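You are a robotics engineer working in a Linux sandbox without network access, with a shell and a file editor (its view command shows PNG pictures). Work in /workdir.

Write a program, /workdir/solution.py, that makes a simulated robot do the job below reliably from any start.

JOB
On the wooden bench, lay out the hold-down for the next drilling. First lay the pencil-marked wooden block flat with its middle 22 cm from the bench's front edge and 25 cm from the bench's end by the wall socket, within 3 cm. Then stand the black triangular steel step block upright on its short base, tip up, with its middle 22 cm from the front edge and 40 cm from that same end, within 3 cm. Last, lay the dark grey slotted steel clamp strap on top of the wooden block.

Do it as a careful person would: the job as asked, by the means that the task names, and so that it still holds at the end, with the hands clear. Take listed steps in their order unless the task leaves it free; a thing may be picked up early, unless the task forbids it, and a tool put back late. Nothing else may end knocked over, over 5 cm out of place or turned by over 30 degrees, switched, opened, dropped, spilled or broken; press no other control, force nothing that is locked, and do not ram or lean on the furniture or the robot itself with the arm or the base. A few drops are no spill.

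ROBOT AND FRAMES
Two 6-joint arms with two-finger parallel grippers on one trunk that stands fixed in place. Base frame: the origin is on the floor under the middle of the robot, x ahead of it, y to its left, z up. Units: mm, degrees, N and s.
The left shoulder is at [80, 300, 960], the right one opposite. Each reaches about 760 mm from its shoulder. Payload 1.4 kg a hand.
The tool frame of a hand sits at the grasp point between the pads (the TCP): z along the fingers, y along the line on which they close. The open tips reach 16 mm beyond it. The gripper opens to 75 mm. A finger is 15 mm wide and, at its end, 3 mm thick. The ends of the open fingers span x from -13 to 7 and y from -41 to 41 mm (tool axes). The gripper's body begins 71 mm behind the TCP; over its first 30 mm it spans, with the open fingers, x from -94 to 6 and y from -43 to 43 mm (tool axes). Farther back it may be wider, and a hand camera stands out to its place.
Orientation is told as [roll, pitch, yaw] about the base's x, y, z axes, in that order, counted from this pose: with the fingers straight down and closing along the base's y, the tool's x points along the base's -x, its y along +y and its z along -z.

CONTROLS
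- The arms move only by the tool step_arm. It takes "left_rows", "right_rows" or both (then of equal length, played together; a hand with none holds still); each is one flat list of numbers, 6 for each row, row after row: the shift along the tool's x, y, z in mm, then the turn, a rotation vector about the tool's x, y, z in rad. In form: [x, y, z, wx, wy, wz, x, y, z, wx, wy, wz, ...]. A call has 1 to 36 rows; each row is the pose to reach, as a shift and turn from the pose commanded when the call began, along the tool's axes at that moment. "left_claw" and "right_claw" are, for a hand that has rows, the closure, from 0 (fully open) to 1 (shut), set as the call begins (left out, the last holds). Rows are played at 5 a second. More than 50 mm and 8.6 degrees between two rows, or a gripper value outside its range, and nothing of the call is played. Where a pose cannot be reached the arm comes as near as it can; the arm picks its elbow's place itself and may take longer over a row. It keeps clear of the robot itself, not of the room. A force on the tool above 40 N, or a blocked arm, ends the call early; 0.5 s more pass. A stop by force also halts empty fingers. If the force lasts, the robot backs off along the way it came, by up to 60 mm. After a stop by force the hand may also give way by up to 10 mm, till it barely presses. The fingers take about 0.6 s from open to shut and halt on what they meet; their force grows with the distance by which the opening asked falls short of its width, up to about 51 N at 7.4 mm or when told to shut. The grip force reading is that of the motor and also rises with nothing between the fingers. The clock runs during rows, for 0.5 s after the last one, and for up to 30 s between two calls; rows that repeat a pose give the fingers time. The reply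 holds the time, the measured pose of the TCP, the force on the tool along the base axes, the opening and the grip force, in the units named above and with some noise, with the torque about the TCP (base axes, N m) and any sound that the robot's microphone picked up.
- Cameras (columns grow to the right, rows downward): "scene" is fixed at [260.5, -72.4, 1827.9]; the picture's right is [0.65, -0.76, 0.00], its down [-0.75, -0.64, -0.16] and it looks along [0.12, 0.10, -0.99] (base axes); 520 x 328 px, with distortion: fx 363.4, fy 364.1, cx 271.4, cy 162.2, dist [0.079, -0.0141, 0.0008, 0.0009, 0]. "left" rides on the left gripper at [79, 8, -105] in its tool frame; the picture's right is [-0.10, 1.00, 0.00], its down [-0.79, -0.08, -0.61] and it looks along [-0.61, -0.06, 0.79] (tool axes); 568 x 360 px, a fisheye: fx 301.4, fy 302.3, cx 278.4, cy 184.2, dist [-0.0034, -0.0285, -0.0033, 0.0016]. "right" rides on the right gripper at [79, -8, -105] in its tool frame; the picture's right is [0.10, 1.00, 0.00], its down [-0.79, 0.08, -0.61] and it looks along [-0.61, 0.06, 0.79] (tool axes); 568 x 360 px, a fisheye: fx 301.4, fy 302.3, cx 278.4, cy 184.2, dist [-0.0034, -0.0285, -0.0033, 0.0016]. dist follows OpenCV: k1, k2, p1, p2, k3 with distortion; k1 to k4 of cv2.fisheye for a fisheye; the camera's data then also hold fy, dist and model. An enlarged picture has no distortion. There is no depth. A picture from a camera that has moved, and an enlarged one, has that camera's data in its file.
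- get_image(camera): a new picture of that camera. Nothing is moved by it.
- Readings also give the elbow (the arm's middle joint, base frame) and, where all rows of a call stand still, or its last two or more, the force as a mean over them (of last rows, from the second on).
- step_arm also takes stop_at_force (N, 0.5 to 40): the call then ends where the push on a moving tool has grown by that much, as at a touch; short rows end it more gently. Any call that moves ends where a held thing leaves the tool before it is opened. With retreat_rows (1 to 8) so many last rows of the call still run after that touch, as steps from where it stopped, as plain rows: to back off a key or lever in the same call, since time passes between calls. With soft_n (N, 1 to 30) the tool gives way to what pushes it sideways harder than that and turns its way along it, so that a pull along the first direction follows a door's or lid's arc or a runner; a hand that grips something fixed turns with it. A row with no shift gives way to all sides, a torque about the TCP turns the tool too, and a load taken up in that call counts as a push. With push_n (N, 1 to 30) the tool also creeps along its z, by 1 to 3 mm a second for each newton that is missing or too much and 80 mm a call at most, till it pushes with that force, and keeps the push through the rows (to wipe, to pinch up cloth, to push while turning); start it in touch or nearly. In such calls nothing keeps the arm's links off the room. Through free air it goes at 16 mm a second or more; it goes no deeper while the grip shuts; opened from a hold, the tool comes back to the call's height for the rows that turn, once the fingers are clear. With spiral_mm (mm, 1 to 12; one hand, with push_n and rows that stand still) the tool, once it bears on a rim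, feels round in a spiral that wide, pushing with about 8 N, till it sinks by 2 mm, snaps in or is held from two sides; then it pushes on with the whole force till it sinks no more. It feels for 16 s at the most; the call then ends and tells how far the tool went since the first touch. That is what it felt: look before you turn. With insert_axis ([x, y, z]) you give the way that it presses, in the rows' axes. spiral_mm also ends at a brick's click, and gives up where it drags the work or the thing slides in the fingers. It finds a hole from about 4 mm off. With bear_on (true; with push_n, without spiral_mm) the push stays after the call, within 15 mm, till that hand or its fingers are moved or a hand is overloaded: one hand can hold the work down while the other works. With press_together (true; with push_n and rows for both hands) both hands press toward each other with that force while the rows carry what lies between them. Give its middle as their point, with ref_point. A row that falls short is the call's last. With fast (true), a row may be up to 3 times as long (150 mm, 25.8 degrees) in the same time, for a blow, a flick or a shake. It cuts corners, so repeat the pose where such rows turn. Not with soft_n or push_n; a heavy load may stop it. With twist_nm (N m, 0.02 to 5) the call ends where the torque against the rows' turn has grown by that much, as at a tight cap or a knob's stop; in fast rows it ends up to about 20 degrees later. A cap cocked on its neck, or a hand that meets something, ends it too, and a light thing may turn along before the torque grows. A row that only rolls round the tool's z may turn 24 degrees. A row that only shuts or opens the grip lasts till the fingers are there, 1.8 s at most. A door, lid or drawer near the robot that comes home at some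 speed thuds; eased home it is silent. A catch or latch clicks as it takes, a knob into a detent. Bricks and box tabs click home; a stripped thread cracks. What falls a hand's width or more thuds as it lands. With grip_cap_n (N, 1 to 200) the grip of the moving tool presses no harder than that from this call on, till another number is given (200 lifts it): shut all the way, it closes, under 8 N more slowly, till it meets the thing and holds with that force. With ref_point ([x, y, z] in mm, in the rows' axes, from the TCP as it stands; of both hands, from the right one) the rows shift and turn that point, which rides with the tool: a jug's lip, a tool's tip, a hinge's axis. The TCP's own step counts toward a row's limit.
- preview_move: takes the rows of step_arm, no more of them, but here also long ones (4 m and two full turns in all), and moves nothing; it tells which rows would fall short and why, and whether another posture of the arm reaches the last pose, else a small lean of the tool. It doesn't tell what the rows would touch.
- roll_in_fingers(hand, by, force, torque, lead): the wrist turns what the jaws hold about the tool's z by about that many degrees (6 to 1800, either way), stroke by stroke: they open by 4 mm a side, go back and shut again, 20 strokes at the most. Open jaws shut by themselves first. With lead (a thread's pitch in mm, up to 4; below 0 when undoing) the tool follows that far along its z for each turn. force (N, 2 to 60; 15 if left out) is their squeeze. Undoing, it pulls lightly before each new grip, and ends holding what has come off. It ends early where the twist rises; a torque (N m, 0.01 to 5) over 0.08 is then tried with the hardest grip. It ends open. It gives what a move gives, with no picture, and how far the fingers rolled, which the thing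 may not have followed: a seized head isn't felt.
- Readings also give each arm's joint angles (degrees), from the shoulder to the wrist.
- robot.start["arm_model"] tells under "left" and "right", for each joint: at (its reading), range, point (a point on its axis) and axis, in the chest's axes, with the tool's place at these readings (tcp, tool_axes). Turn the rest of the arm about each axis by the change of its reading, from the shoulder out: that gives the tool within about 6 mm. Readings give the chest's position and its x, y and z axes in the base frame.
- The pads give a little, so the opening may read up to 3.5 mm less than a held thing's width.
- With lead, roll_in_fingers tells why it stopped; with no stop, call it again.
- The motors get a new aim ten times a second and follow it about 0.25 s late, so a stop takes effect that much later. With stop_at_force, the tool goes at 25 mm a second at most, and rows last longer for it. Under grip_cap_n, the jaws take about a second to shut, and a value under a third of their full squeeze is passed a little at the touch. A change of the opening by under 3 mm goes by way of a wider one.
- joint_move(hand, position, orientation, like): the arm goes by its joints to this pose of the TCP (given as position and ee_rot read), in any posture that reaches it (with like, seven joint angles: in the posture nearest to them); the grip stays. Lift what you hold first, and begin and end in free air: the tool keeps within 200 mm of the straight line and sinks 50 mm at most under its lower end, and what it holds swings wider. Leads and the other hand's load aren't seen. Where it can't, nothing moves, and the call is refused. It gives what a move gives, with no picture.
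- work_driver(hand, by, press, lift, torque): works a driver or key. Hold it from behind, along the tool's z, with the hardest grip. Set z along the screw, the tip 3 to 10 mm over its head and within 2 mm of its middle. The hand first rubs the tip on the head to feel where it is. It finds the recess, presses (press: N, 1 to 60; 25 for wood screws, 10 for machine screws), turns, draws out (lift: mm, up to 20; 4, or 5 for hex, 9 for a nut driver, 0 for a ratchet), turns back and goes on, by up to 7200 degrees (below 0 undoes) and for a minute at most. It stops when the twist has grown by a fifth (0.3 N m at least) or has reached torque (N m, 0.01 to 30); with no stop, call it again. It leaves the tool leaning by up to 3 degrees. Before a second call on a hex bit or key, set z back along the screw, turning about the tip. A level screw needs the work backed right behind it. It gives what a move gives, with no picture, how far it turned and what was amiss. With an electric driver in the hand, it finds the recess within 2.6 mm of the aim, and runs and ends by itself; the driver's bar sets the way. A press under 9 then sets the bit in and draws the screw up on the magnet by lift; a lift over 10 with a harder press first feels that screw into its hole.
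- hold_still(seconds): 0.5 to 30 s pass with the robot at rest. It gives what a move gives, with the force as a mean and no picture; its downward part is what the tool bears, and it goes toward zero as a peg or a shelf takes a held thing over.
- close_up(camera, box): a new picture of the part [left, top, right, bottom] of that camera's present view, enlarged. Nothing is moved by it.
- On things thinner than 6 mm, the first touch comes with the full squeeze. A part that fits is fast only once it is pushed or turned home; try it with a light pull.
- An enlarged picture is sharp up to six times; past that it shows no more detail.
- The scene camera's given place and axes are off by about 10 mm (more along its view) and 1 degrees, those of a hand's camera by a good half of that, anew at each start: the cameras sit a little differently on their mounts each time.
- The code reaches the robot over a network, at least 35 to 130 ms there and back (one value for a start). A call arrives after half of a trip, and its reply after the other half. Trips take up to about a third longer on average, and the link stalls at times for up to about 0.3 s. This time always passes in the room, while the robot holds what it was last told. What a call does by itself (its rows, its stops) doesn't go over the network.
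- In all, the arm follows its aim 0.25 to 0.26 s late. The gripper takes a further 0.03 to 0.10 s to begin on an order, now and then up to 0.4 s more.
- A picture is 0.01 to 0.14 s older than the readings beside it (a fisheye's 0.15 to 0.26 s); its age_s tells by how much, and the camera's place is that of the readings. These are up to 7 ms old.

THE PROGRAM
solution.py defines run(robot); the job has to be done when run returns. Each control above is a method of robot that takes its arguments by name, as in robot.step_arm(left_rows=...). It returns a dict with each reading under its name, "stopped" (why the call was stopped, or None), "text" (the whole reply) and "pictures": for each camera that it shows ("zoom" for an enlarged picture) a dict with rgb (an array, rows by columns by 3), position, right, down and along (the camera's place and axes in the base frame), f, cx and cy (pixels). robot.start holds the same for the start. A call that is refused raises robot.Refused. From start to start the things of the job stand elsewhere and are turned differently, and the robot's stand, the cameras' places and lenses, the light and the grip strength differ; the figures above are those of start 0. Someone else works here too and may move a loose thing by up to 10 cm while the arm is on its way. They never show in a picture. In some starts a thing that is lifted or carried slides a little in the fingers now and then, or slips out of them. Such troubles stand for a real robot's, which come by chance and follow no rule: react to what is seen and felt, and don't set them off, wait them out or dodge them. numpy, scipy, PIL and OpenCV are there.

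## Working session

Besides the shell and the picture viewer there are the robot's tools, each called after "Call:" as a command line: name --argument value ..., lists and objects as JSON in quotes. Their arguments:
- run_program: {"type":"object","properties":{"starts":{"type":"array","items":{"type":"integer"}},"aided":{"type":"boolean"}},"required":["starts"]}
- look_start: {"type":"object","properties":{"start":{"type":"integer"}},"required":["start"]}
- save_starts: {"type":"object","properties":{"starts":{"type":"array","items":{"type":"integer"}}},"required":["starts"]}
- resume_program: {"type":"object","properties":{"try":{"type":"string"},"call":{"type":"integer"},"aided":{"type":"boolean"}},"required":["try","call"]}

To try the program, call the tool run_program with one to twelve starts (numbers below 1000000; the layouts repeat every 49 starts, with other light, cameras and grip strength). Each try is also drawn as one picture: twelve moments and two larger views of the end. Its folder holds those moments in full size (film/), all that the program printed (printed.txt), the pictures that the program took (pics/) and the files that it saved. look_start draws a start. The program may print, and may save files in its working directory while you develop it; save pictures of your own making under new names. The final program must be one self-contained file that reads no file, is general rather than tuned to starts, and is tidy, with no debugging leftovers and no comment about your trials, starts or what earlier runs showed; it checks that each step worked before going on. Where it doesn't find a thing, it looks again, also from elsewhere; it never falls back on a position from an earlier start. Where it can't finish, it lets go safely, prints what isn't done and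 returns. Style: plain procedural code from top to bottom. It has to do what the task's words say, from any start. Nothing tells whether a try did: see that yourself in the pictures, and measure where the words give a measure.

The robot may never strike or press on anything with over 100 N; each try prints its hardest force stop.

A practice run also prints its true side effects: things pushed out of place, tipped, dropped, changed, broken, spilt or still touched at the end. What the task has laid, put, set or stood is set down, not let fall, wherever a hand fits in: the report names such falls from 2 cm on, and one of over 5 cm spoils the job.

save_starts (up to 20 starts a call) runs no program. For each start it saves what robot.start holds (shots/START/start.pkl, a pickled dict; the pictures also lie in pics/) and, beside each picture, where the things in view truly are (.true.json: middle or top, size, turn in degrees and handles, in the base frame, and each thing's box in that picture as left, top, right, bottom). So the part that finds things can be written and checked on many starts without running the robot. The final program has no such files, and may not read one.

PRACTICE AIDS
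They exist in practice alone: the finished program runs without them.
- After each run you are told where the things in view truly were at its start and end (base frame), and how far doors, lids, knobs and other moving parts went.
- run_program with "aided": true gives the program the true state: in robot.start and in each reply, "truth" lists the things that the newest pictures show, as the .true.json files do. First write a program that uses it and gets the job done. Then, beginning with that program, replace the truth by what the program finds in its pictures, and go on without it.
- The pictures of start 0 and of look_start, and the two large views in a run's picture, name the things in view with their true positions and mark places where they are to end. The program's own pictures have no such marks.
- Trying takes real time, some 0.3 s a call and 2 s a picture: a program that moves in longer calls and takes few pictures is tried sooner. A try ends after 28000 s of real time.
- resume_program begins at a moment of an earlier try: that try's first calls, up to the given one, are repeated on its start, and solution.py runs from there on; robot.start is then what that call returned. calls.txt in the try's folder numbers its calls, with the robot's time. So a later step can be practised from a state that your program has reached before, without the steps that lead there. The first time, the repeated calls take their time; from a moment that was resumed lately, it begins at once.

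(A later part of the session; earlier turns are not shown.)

```bash
cd /workdir/dev; cat mk.sh; cat tail.py; wc -l parts/*.py; cat parts/10_base.py parts/15_arm.py parts/20_cam.py
```

```text
#!/bin/bash
cd /workdir/dev; python build.py
if [ "$1" = final ]; then cp sol.py ../solution.py; else cat sol.py tail.py > ../solution.py; fi
python -c "import runpy;runpy.run_path('/workdir/solution.py')" && python -m pyflakes sol.py 2>/dev/null; wc -l sol.py


# ======== development logging (not part of the final program)
import sys as _sys, pickle as _pk, time as _time, traceback as _tb
_LOG=[];_S=SimpleNamespace(t=0,truth={},job=None)
_TN={WOOD:'wooden block',STEP:'steel step block',STRAP:'steel clamp strap'}
np.set_printoptions(suppress=True,linewidth=200,precision=1)
class _Proxy:
    def __init__(s,r): s._r=r;s.start=r.start;s.Refused=r.Refused;_LOG.append(('start',{},r.start))
    def __getattr__(s,n):
        def f(**k):
            r=getattr(s._r,n)(**k);_LOG.append((n,k,r));_S.t=r.get('t',_S.t)
            if r.get('truth'): _S.truth.update({t['name']:t for t in r['truth']})
            if n=='step_arm':
                h=_S.job.hands['left' if 'left_rows' in k else 'right']
                rd=pose_read(r,h.side);q=joints_for(h.side,rd)
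                print(f"   #{len(_LOG)-1} {_S.t:.0f}s {h.side[0]} n{len(k[h.side+'_rows'])//6}",true_pose(h.side,q,h.errors)[:3,3],'off',rd[:3,3]-tool_at(h.side,h.aim)[:3,3],'dq',q-h.aim,'w',r[h.side+'_grip_width'],'L%.1f'%h.load,r['stopped'] or '',file=_S.mv)
            elif n=='joint_move': print('   JM',r['text'][-200:].replace('\n',' ') if r['stopped'] else '',r[k['hand']+'_position'],np.array(k['position']),file=_S.mv)
            return r
        return f
def _p(*a): print(f'#{len(_LOG)-1}',*a);print('>>',*a,file=_S.mv)
def _wrap(name,after=None,before=None):
    f=globals()[name]
    def g(*a,**k):
        if before: before(*a,**k)
        t=_time.process_time();r=f(*a,**k)
        if after: _S.dt=_time.process_time()-t;after(r,*a,**k)
        return r
    globals()[name]=g
def _desc(job,n,P):
    return '%s %.0f,%.0f z%.0f y%.0f r%d'%(n[:4] if n!=STRAP else 'strp',*on_bench(job.bench,P[:3,3]),underside(n,P)-TOP,heading(P[:3,2 if is_upright(P) else 0]),np.argmax([r[2,:3]@P[2,:3] for r in SHAPES[n].rests]))
def _places(r,job,*a): _p('PLACES',' | '.join(_desc(job,n,P) for n,P in job.places.items()))
def _tr(job,n):
    if not _S.truth: return ''
    _S.truth.pop(_TN[n],0);job.robot.get_image(camera='scene');t=_S.truth.get(_TN[n])
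    return t and f"T{t['centre']} y{t['yaw']} t{t['tilt']} {t['foot_top_z']}"
def _setjob(job,*a): _S.job=job
_wrap('leave_start',before=_setjob)
_wrap('survey',_places);_wrap('get_bearings',lambda r,job:(_p('bench',job.bench[:2,3],'%.1f'%heading(job.bench[:3,0]),'lift %.0f'%job.scene_lift),_places(r,job)))
_wrap('look',lambda r,job,h:_p('look',h.side[0],r[1],'m%.2f'%h.mount_match,h.errors[6:]))
_wrap('next_move',lambda m,job,n:m and _p('MOVE',m.hand.side,_desc(job,m.name,m.end),'c%.0f t%.0f'%(m.cost,np.degrees(np.arcsin(-(m.end@m.grip)[2,0]))),'pinch' if m.pinch else '' if m.lifted else 'drag','h%.0f'%(underside(m.name,m.path[0])-TOP),'%.0fs'%_S.dt))
_wrap('best_fit',lambda r,job,v,n,g:print('   fit',n,'%.2f'%r[0],r[1] is not None and _desc(job,n,r[1]),file=_S.mv))
_wrap('take',lambda r,job,h,n,*a:_p('took w',h.width,off_aim(h),_tr(job,n)))
_wrap('set_down',lambda r,job,h,*a:_p('down w',h.width,off_aim(h),_tr(job,_S.n)),lambda job,h,*a:(setattr(_S,'n',h.holds),_p('over w',h.width,off_aim(h),_tr(job,h.holds))))
_wrap('withdraw',before=lambda job:_p('WITHDRAW'))
_run=run
def run(robot):
    _sys.stdout=open('out.txt','w',buffering=1);_S.mv=open('mv.txt','w',buffering=1)
    try: _run(_Proxy(robot))
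    except Exception: _tb.print_exc(file=_sys.stdout)
    _pk.dump(_LOG,open('log.pkl','wb'))
   79 parts/10_base.py
   78 parts/15_arm.py
   95 parts/20_cam.py
   81 parts/25_bench.py
  191 parts/30_things.py
  115 parts/35_hand_cam.py
  156 parts/40_move.py
  194 parts/50_look.py
  282 parts/60_plan.py
  178 parts/70_job.py
 1449 total
"""Lay out the hold-down on the bench: wooden block, step block, clamp strap.

All places are kept in the frame of a top view of the bench that is made with the scene
camera. Things are found by fitting their edges to pictures. A hand's true pose is found by
matching the wood grain in its camera's picture to the top view. Units: mm, degrees, N.
Poses are 4 x 4 matrices.
"""
from types import SimpleNamespace

import cv2
import numpy as np
from scipy.ndimage import map_coordinates
from scipy.optimize import least_squares, minimize
from scipy.spatial import ConvexHull
from scipy.spatial.transform import Rotation

TOP = 900.0                                      # height of the bench top
WOOD, STEP, STRAP = "wooden block", "step block", "clamp strap"
GOALS = {WOOD: (220, 250), STEP: (220, 400)}     # from the front edge, from the socket's end
SIDE = {"left": 1.0, "right": -1.0}


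class Trouble(Exception):
    """A step did not work and has to be tried again."""


# ---------------------------------------------------------------- poses

def turn(axis, degrees):
    """The turn about axis 'x', 'y' or 'z'; a stack of them for an array of angles."""
    angle = np.radians(degrees)
    i, j = {"x": (1, 2), "y": (2, 0), "z": (0, 1)}[axis]
    pose = np.zeros(np.shape(angle) + (4, 4)) + np.eye(4)
    pose[..., i, i] = pose[..., j, j] = np.cos(angle)
    pose[..., j, i], pose[..., i, j] = np.sin(angle), -np.sin(angle)
    return pose


def shift(x, y, z):
    xyz = np.stack(np.broadcast_arrays(x, y, z), -1)
    pose = np.zeros(xyz.shape[:-1] + (4, 4)) + np.eye(4)
    pose[..., :3, 3] = xyz
    return pose


def apply(pose, points):
    return points @ np.swapaxes(pose[..., :3, :3], -1, -2) + pose[..., None, :3, 3]


def nudged(pose, change):
    """The pose shifted by change[:3] and turned on the spot by change[3:], in fixed axes."""
    new = pose.copy()
    new[:3, 3] += change[:3]
    new[:3, :3] = Rotation.from_rotvec(change[3:], degrees=True).as_matrix() @ pose[:3, :3]
    return new


def difference(pose, origin):
    """The change that nudges origin into pose."""
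    spin = Rotation.from_matrix(pose[:3, :3] @ origin[:3, :3].T).as_rotvec(degrees=True)
    return np.r_[pose[:3, 3] - origin[:3, 3], spin]


def unit(vectors):
    return vectors / (np.linalg.norm(vectors, axis=-1, keepdims=True) + 1e-9)


def heading(vector):
    return np.degrees(np.arctan2(vector[..., 1], vector[..., 0]))


def wrapped(degrees):
    return (degrees + 180) % 360 - 180


inverse = np.linalg.inv
length = np.linalg.norm


# ---------------------------------------------------------------- the arm's geometry

# Joints: turn, shoulder, elbow bend, wrist pitch, wrist yaw, roll.
LOWEST_JOINTS = np.array([-140, -80, 0, -74, -88, -118])
HIGHEST_JOINTS = np.array([140, 118, 161, 101.7, 88, 118])
UPPER_ARM, FOREARM, WRIST, WRIST_TO_TCP = 264.0, 252.2, 74.0, (44.0, 0.0, 166.3)
OPEN = 75.0
STIFFNESS = np.array([80, 80, 80, 10, 10, 10]) * 1e3      # N mm a radian
STICKING = np.array([0.15, 0.4, 0.4, 0.4, 0.3, 0.2])      # how far friction holds a joint back


def shoulder(side):
    return np.array([60.0, 300.0 * SIDE[side], 960.0])


def tool_at(side, joints):
    q = np.moveaxis(joints, -1, 0)
    return (shift(*shoulder(side)) @ turn("z", q[0]) @ shift(20, 0, 0) @ turn("y", q[1])
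            @ shift(0, 0, UPPER_ARM) @ turn("y", q[2]) @ shift(0, 0, FOREARM) @ turn("y", q[3])
            @ shift(0, 0, WRIST) @ turn("x", -q[4]) @ turn("z", q[5]) @ shift(*WRIST_TO_TCP))


def joints_for(side, tool):
    """The joint angles for tool poses. Out of reach, the elbow's bend is 0."""
    x, y, z, place = np.moveaxis(tool[..., :3, :], -1, 0)
    wrist = place - WRIST_TO_TCP[0] * x - WRIST_TO_TCP[2] * z - shoulder(side)
    out = unit(wrist * (1, 1, 0))
    pitch = np.arctan2((z * out).sum(-1), z[..., 2]) % (2 * np.pi)
    yaw = np.arcsin(np.clip(np.cross(out, z)[..., 2], -1, 1))
    ahead = length(wrist[..., :2], axis=-1) - 20 - WRIST * np.sin(pitch)
    above = wrist[..., 2] - WRIST * np.cos(pitch)
    bend = np.arccos(np.clip((ahead ** 2 + above ** 2 - UPPER_ARM ** 2 - FOREARM ** 2)
                             / (2 * UPPER_ARM * FOREARM), -1, 1))
    lean = np.arctan2(ahead, above) - np.arctan2(FOREARM * np.sin(bend),
                                                 UPPER_ARM + FOREARM * np.cos(bend))
    unrolled = np.cos(pitch)[..., None] * out - np.sin(pitch)[..., None] * (0, 0, 1)
    roll = np.arctan2(-(y * unrolled).sum(-1), (x * unrolled).sum(-1))
    return np.degrees(np.stack([np.arctan2(out[..., 1], out[..., 0]), lean, bend,
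                                pitch - lean - bend, yaw, roll], -1))


def joint_room(joints):
    """Degrees to the nearest limit; an elbow that is nearly straight counts as at its limit."""
    room = np.minimum(joints - LOWEST_JOINTS, HIGHEST_JOINTS - joints)
    room[..., 2] = np.minimum(room[..., 2], (joints[..., 2] - 14) / 2.5)
    return room.min(-1)


def levers(side, joints, point):
    """How far a point of the tool rises (mm a radian) as each joint turns."""
    moved = tool_at(side, joints[..., None, :] + np.vstack([np.zeros(6), 0.01 * np.eye(6)]))
    heights = moved[..., 2, :] @ np.r_[point, 1]
    return (heights[..., 1:] - heights[..., :1]) / np.radians(0.01)


def aimed(place, azimuth, tilt):
    """The tool pointing down and, by the tilt, toward the azimuth, with its camera underneath."""
    return shift(*place) @ turn("z", azimuth) @ turn("y", 180 - np.asarray(tilt))


def finger_points(opening):
    """Points on the finger on the tool's +y side."""
    return np.array([(x, opening / 2 + y, z)
                     for z, thick in ((16, 3), (4, 5), (-10, 7), (-27, 14), (-45, 23), (-62, 24))
                     for x in np.linspace(6.5, -4 - 0.73 * (16 - z), 2 + (16 - z) // 30)
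                     for y in (0, thick)])


def hand_points(opening=OPEN):
    """Points on the fingers, the gripper's body and the camera (tool frame)."""
    finger = finger_points(opening)
    body = [(x, y, z) for x in (6, -44, -94) for y in (-43, -14, 14, 43) for z in (-71, -105, -140)]
    ball = [20 * np.array((np.cos(a), y, np.sin(a))) for a in np.arange(0, 6.2, np.pi / 6)
            for y in (-1, 0, 1)]
    return np.vstack([finger, finger * (1, -1, 1), body, np.add(ball, (79, 0, -105)),
                      [(25, 0, -110), (45, 0, -110)]])


# ---------------------------------------------------------------- cameras

MAP_CORNER, MAP_SHAPE = np.array([140.0, -540.0]), (760, 1020)      # the top view, 1 mm a pixel


def as_view(picture):
    """A picture of the robot, with its camera's place and axes as a pose."""
    u, _, v = np.linalg.svd(np.stack([picture[k] for k in ("right", "down", "along")], 1))
    pose = shift(*picture["position"])
    pose[:3, :3] = u @ v
    return dict(picture, pose=pose, rgb=np.asarray(picture["rgb"], np.float32))


def project(view, points):
    """Pixels (column, row) of points."""
    x, y, z = np.moveaxis((points - view["pose"][:3, 3]) @ view["pose"][:3, :3], -1, 0)
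    k = view.get("dist")
    if view.get("model") == "fisheye":
        radius = np.hypot(x, y) + 1e-9
        angle = np.minimum(np.arctan2(radius, z), 1.35)
        scale = angle * np.polyval([k[3], k[2], k[1], k[0], 1], angle ** 2) / radius
        x, y = x * scale, y * scale
    else:
        x, y = x / np.maximum(z, 1), y / np.maximum(z, 1)
        if k is not None:
            r2 = np.minimum(x * x + y * y, 3)
            scale = np.polyval([k[4], k[1], k[0], 1], r2)
            x, y = (x * scale + 2 * k[2] * x * y + k[3] * (r2 + 2 * x * x),
                    y * scale + 2 * k[3] * x * y + k[2] * (r2 + 2 * y * y))
    return np.stack([view["f"] * x + view["cx"], view.get("fy", view["f"]) * y + view["cy"]], -1)


def border_distance(view, pixels):
    """How far pixels lie inside the picture (below 0: outside)."""
    size = np.array(view["rgb"].shape[1::-1]) - 1
    return np.minimum(pixels, size - pixels).min(-1)


def plane_grid(corner, shape, spacing=1.0, height=TOP):
    x, y = np.meshgrid(*(corner[i] + spacing * np.arange(shape[i]) for i in (0, 1)), indexing="ij")
    return np.stack([x, y, np.full_like(x, height)], -1)


def onto_plane(eye, points, height=TOP):
    """Where the lines from the eye through the points meet a level plane (x, y)."""
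    rays = points - eye
    return eye[:2] + rays[..., :2] * (height - eye[2]) / np.minimum(rays[..., 2:], -1e-3)


def resample(image, pixels):
    pixels = pixels.astype(np.float32)
    return cv2.remap(image, pixels[..., 0], pixels[..., 1], cv2.INTER_LINEAR,
                     borderMode=cv2.BORDER_REPLICATE)


def blur(image, sigma):
    return cv2.GaussianBlur(np.asarray(image, np.float32), (0, 0), sigma)


def top_view(views):
    """Pictures from one place, joined into one that looks straight down from there."""
    grid = plane_grid(MAP_CORNER, MAP_SHAPE)
    total, weights = np.zeros(MAP_SHAPE + (3,), np.float32), np.zeros(MAP_SHAPE, np.float32)
    for view in views:
        pixels = project(view, grid)
        weight = np.clip(border_distance(view, pixels) - 2, 0, 30).astype(np.float32)
        total += resample(view["rgb"], pixels) * weight[..., None]
        weights += weight
    eye = views[0]["pose"][:3, 3]
    return {"rgb": total / np.maximum(weights, 1e-6)[..., None], "seen": weights > 3,
            "pose": shift(*eye) @ turn("z", 90) @ turn("x", 180), "f": eye[2] - TOP,
            "cx": eye[1] - MAP_CORNER[1], "cy": eye[0] - MAP_CORNER[0]}


def brightness(rgb):
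    return np.log(rgb @ np.float32([0.5, 0.3, 0.2]) + 10)


def warmth(rgb):
    return np.log((rgb[..., 0] + 4) / (rgb[..., 2] + 4))


def woodiness(rgb):
    """The bench is both brighter and warmer than the floor, the steel and the hands."""
    return brightness(rgb) + 3 * warmth(rgb)


def shows(view, pixels, margin):
    """Which of the pixels hold a part of the picture."""
    inside = border_distance(view, pixels) > margin
    if "seen" in view:
        inside &= map_coordinates(view["seen"], np.moveaxis(pixels, -1, 0)[::-1], order=0)
    return inside
```

```bash
cd /workdir/dev; cat parts/40_move.py parts/50_look.py
```

```text
# ---------------------------------------------------------------- moving the arms

PARKED = np.array([66.0, -14.0, 93.0, 91.5, 0.0, 0.0])      # left arm; out of the scene's way
CLEAR = TOP + 110                                # an empty hand travels above this


def pose_read(reply, side):
    roll, pitch, yaw = reply[side + "_ee_rot"]
    return (shift(*reply[side + "_position"]) @ turn("z", yaw) @ turn("y", pitch)
            @ turn("x", roll) @ turn("y", 180))


def new_hand(start, side):
    pose = pose_read(start, side)
    joints = joints_for(side, pose)
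    return SimpleNamespace(
        side=side, read=pose, width=start[side + "_grip_width"],
        commanded=pose, command_known=False,     # the pose that the next rows are counted from
        aim=joints, trend=np.zeros(6), bias=np.zeros(6),
        load=0.0, load_point=np.zeros(3), holds=None,
        mount=None, mount_match=-1.0, sightings=[], errors=np.zeros(12))


def skew(errors):
    """The shift and turn from the robot's base frame to the frame of the top view."""
    return nudged(shift(500, 0, TOP), errors[:6]) @ shift(-500, 0, -TOP)


def true_pose(side, joints, errors):
    return skew(errors) @ tool_at(side, joints + errors[6:])


def believed(hand):
    return true_pose(hand.side, joints_for(hand.side, hand.read), hand.errors)


def joints_to(hand, poses):
    """The joint readings at which the hand truly has these poses."""
    return joints_for(hand.side, inverse(skew(hand.errors)) @ poses) - hand.errors[6:]


def note(job, reply):
    for hand in job.hands.values():
        hand.read, hand.width = pose_read(reply, hand.side), reply[hand.side + "_grip_width"]
    return reply


def play(job, hand, path, load=None, opening=None, **options):
    """Send joint angles, one set a row, with allowance for friction and for the sag under a
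    load, which changes evenly on the way to the one given."""
    loads = np.linspace(hand.load, hand.load if load is None else load, len(path) + 1)[1:]
    sag = -np.degrees(levers(hand.side, path, hand.load_point) * loads[:, None] / STIFFNESS)
    if opening is not None:
        options[hand.side + "_claw"] = 1 - opening / OPEN
    commands = []
    for joints, sunk in zip(path, sag):
        hand.trend = np.clip(hand.trend + (joints - hand.aim) / 0.15, -1, 1)
        hand.aim = joints
        commands.append(tool_at(hand.side, joints - sunk + hand.trend * STICKING + hand.bias))
    hand.load = loads[-1]
    for first in range(0, len(commands), 36):
        steps = inverse(hand.commanded) @ np.array(commands[first:first + 36])
        rows = np.c_[steps[:, :3, 3], Rotation.from_matrix(steps[:, :3, :3]).as_rotvec()]
        reply = note(job, job.robot.step_arm(**{hand.side + "_rows": rows.ravel().tolist()},
                                             **options))
        hand.commanded = hand.commanded @ steps[-1]
        if reply["stopped"]:
            restart_from_reading(hand)
            raise Trouble(reply["stopped"])


def restart_from_reading(hand):
    hand.commanded, hand.command_known = hand.read, False
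    hand.aim, hand.bias, hand.load = joints_for(hand.side, hand.read), np.zeros(6), 0.0


def follow(job, hand, path, speed, **options):
    """Go along a path of joint angles, easing in and out; speed is the top one, in mm a row."""
    path = np.vstack([hand.aim, path])
    tools = tool_at(hand.side, path)
    steps = inverse(tools[:-1]) @ tools[1:]
    angles = np.degrees(Rotation.from_matrix(steps[:, :3, :3]).magnitude())
    way = np.r_[0, np.cumsum(np.maximum(length(steps[:, :3, 3], axis=1), 6 * angles) + 1e-6)]
    count = int(way[-1] / speed * np.pi / 2) + 2
    stops = way[-1] * (1 - np.cos(np.pi * np.arange(1, count + 1) / count)) / 2
    play(job, hand, np.array([np.interp(stops, way, joint) for joint in path.T]).T, **options)


def glide(job, hand, pose, speed, **options):
    """Go straight to a true pose that is near."""
    here = true_pose(hand.side, hand.aim, hand.errors)
    poses = [nudged(here, part * difference(pose, here)) for part in np.linspace(0.1, 1, 10)]
    follow(job, hand, joints_to(hand, np.array(poses)), speed, **options)


def off_aim(hand):
    """The shift from where the hand should be to where it is."""
    return hand.read[:3, 3] - tool_at(hand.side, hand.aim)[:3, 3]


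def settle(job, hand, within):
    """Take out what the soft joints have left of the way."""
    for _ in range(4):
        if length(off_aim(hand)) < within:
            return
        missing = hand.aim - joints_for(hand.side, hand.read)
        hand.trend = np.where(abs(missing) > 0.12, np.sign(missing), hand.trend)
        hand.bias = np.clip(hand.bias + 0.7 * missing, -4, 4)
        play(job, hand, np.array([hand.aim] * 2))


def set_opening(job, hand, opening, **options):
    play(job, hand, np.array([hand.aim] * 5), opening=opening, **options)


def raised(hand, path):
    """The joint angles with the shoulder lifted so far that the hand is clear of everything."""
    path = path.copy()
    for _ in range(3):
        points = apply(true_pose(hand.side, path, hand.errors), hand_points())
        reach = length(points[..., :2] - shoulder(hand.side)[:2], axis=-1)
        path[:, 1] -= np.degrees(np.maximum((CLEAR - points[..., 2]) / np.maximum(reach, 250), 0)).max(1)
    return path


def travel(job, hand, joints):
    """Take the empty hand up, across and down to the joint angles."""
    start, end = raised(hand, np.array([hand.aim, joints]))
    hand.bias = np.zeros(6)
    follow(job, hand, np.vstack([np.linspace(hand.aim, start, 5),
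                                 raised(hand, np.linspace(start, end, 30)),
                                 np.linspace(end, joints, 5)]), 36)
    if length(off_aim(hand)) > 25 and hand.command_known:
        restart_from_reading(hand)
        raise Trouble(f"the {hand.side} hand did not get to its place")


def park(job, hand):
    joints = PARKED * (SIDE[hand.side], 1, 1, 1, 1, 1)
    if abs(hand.aim - joints).max() > 1:
        travel(job, hand, joints)
    if not hand.command_known:
        pose = tool_at(hand.side, joints)
        angles = Rotation.from_matrix((pose @ turn("y", 180))[:3, :3]).as_euler("xyz", degrees=True)
        note(job, job.robot.joint_move(hand=hand.side, position=pose[:3, 3].tolist(),
                                       orientation=angles.tolist()))
        hand.commanded, hand.command_known = pose, True


def leave_start(job, hand):
    """The fingers may start right in front of the bench's rim: back off before going up."""
    glide(job, hand, shift(-25, 0, 0) @ hand.read, 20, opening=OPEN)
    glide(job, hand, shift(-15, 0, 1010 - hand.read[2, 3]) @ hand.read, 30)
    park(job, hand)


# ---------------------------------------------------------------- looking

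FOUND = {WOOD: 0.62, STEP: 0.75, STRAP: 0.72}    # the least match that counts as the thing


def scene_close_ups(job):
    """Enlarged pictures of the scene camera that cover what the arms can reach."""
    area = (plane_grid((300, -440), (24, 42), 20) if job.bench is None
            else apply(job.bench, plane_grid((-20, -720), (20, 39), 20, 0)))
    pixels = project(job.scene, area).reshape(-1, 2)
    size = np.array(job.scene["rgb"].shape[1::-1])
    views = []
    for tile in np.ndindex(3, 3):
        low = np.rint(size * 0.323 * tile).astype(int)
        high = np.minimum(low + np.rint(size * 0.354).astype(int), size)
        if ((pixels > low) & (pixels < high)).all(1).sum() > 4:
            reply = job.robot.close_up(camera="scene", box=low.tolist() + high.tolist())
            views.append(as_view(reply["pictures"]["zoom"]))
    return views


def joined(job, views):
    return top_view([dict(view, pose=shift(0, 0, job.scene_lift) @ view["pose"]) for view in views])


def scale_error(top, wood):
    """How much higher the scene camera is than it is said to be, by the block's known size."""
    ray = top["pose"][:3, 3] - wood[:3, 3]
    _, fitted = fit_pose(top, WOOD, lambda v: nudged(wood, np.r_[np.r_[v[:2], 0] + ray * v[3] / 100,
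                                                                 0, 0, v[2]]),
                         np.zeros(4), (2, 2, 1, 2))
    return float(np.clip(wood[2, 3] - fitted[2, 3], -35, 35))


def look(job, hand):
    """A picture of the empty hand's camera with its true pose, and whether the grain in it
    confirmed that pose. Each such sighting improves what is known of the arm's errors."""
    note(job, job.robot.hold_still(seconds=0.5))
    view = as_view(job.robot.get_image(camera=hand.side)["pictures"][hand.side])
    match, mount = fit_mount(view, inverse(hand.read) @ view["pose"])
    if match > hand.mount_match:
        hand.mount_match, hand.mount = match, mount
    view = without_fingers(view, hand.mount, hand.width)
    view["pose"] = believed(hand) @ hand.mount
    camera = locate_camera(job.grain, without_things(view, job.places))
    if camera is None:
        return view, False
    hand.sightings.append((joints_for(hand.side, hand.read), camera))

    def misses(errors):
        each = np.array([difference(seen @ inverse(hand.mount), true_pose(hand.side, joints, errors))
                         for joints, seen in hand.sightings]) / (3, 3, 3, 0.5, 0.5, 0.5)
        each[-1] *= 5
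        return np.r_[each.ravel(), errors / (20, 20, 4, 1, 1, 1, 1, 1, 1, 2.5, 2.5, 2.5)]

    hand.errors = least_squares(misses, hand.errors).x
    return dict(view, pose=camera), True


def look_over(job, hand, point):
    """Look at the bench round a point, from above and as near as the arm reaches."""
    azimuth = heading(point - shoulder(hand.side)[:2])
    for back in range(60, 400, 20):
        place = point - back * turn("z", azimuth)[:2, 0]
        joints = joints_to(hand, aimed((*place, TOP + 150), azimuth, 25))
        if joint_room(joints) > 4:
            travel(job, hand, joints)
            return look(job, hand)
    raise Trouble("a part of the bench is out of the hands' sight")


def nearest_hand(job, point):
    return min(job.hands.values(), key=lambda hand: length(point[:2] - shoulder(hand.side)[:2]))


def best_fit(job, view, name, guesses):
    """The best match and pose from the guesses, also tried end for end."""
    view = without_things(view, {other: pose for other, pose in job.places.items()
                                 if other == STRAP and name == WOOD}, 3)
    match, pose = max((fit_resting(view, name, guess) for guess in guesses),
                      key=lambda fit: fit[0], default=(-1, None))
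    if name == STRAP and match > 0.5:
        floor = TOP + 18 * (WOOD in job.places and room_on_wood(job.places[WOOD], pose) > 0)
        ray = pose[:3, 3] - view["pose"][:3, 3]
        pose = shift(*ray * (floor - underside(name, pose)) / ray[2]) @ pose
        match, pose = max((fit_resting(view, name, nudged(pose, (0, 0, 0, 0, 0, yaw)))
                           for yaw in (0, 180)), key=lambda fit: fit[0])
    return match, pose


def search(job, view, name, middle, half):
    """The thing's pose within half (x, y) of the middle, or None."""
    best = (FOUND[name], None)
    for rest in SHAPES[name].rests:
        guesses = scan(view, job.bench, name, rest, np.asarray(middle), half, TOP, 2.5)
        best = max(best, best_fit(job, view, name, guesses), key=lambda fit: fit[0])
        if best[0] > FOUND[name] + 0.13:
            break
    return best[1]


def recheck(job, view, name, expected):
    """The thing's pose if it rests as and about where it is expected, else None."""
    guesses = [shift(x, y, 0) @ expected for x, y in ((0, 0), (7, 0), (-7, 0), (0, 7), (0, -7))]
    match, pose = best_fit(job, view, name, guesses)
    return pose if match > FOUND[name] and length(pose[:3, 3] - expected[:3, 3]) < 25 else None


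def find_in(job, view, name, expected, middle, half):
    pose = None if expected is None else recheck(job, view, name, expected)
    if pose is None:
        pose = search(job, view, name, middle, half)
    if pose is None:
        job.places.pop(name, None)
    else:
        job.places[name] = pose


def find_things(job, top):
    for name in (STRAP, WOOD, STEP):
        find_in(job, top, name, job.places.get(name), (520, -30), (290, 460))


def find_with_hands(job, name, expected):
    """Look for a thing from close by: first where it is expected, then all over."""
    points = [bench_point(job.bench, depth, along)
              for along in (100, 280, 460, 640) for depth in (90, 240)]
    if expected is not None:
        points = sorted(points + [expected[:2, 3]], key=lambda p: length(p - expected[:2, 3]))
    for point in points:
        hand = nearest_hand(job, point)
        park(job, job.hands["left" if hand.side == "right" else "right"])
        view, _ = look_over(job, hand, point)
        find_in(job, view, name, expected, point, (130, 130))
        if name in job.places:
            break
    park(job, hand)


def survey(job):
    """Find all three things anew, with the hands out of the way."""
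    for hand in job.hands.values():
        park(job, hand)
    expected = dict(job.places)
    find_things(job, joined(job, scene_close_ups(job)))
    for name in SHAPES:
        if name not in job.places:
            find_with_hands(job, name, expected.get(name))


def map_bench(job):
    """Make the top view and find the front edge and the things in it."""
    views = scene_close_ups(job)
    top = joined(job, views)
    job.bench = find_front(top)
    find_things(job, top)
    if WOOD in job.places:
        job.scene_lift += scale_error(top, job.places[WOOD])
        top = joined(job, views)
        job.bench = find_front(top)
        find_things(job, top)
    top = without_things(top, job.places)
    depth, _ = on_bench(job.bench, plane_grid(MAP_CORNER, MAP_SHAPE))
    job.grain, bare = grain(top["rgb"], top["seen"] & (depth > 3))
    free = np.maximum(bare, ~without_things(dict(top, seen=depth < np.inf), job.places, 20)["seen"])
    job.free_radius = cv2.distanceTransform(free.astype(np.uint8), cv2.DIST_L2, 3)
    return top


def get_bearings(job):
    """Find the bench, and let each hand find out where it truly is over it."""
    top = map_bench(job)
    corner = find_corner(top, job.bench, 0, 700)
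    if corner is not None:
        job.bench = corner
    for hand in job.hands.values():
        _, abreast = on_bench(job.bench, shoulder(hand.side))
        for inward in (150, 50, 250, -50, 350):
            along = abreast + SIDE[hand.side] * inward
            point = bench_point(job.bench, 130, along if corner is None else max(along, 270 - inward))
            view, confirmed = look_over(job, hand, point)
            if confirmed and corner is None:
                corner = find_corner(without_things(view, job.places), job.bench, along + 100, 450)
                job.bench = job.bench if corner is None else corner
            if confirmed and corner is not None:
                break
        park(job, hand)
        if corner is None:
            raise Trouble("the bench's end is not to be seen")
    for name in SHAPES:
        if name not in job.places:
            find_with_hands(job, name, None)
```

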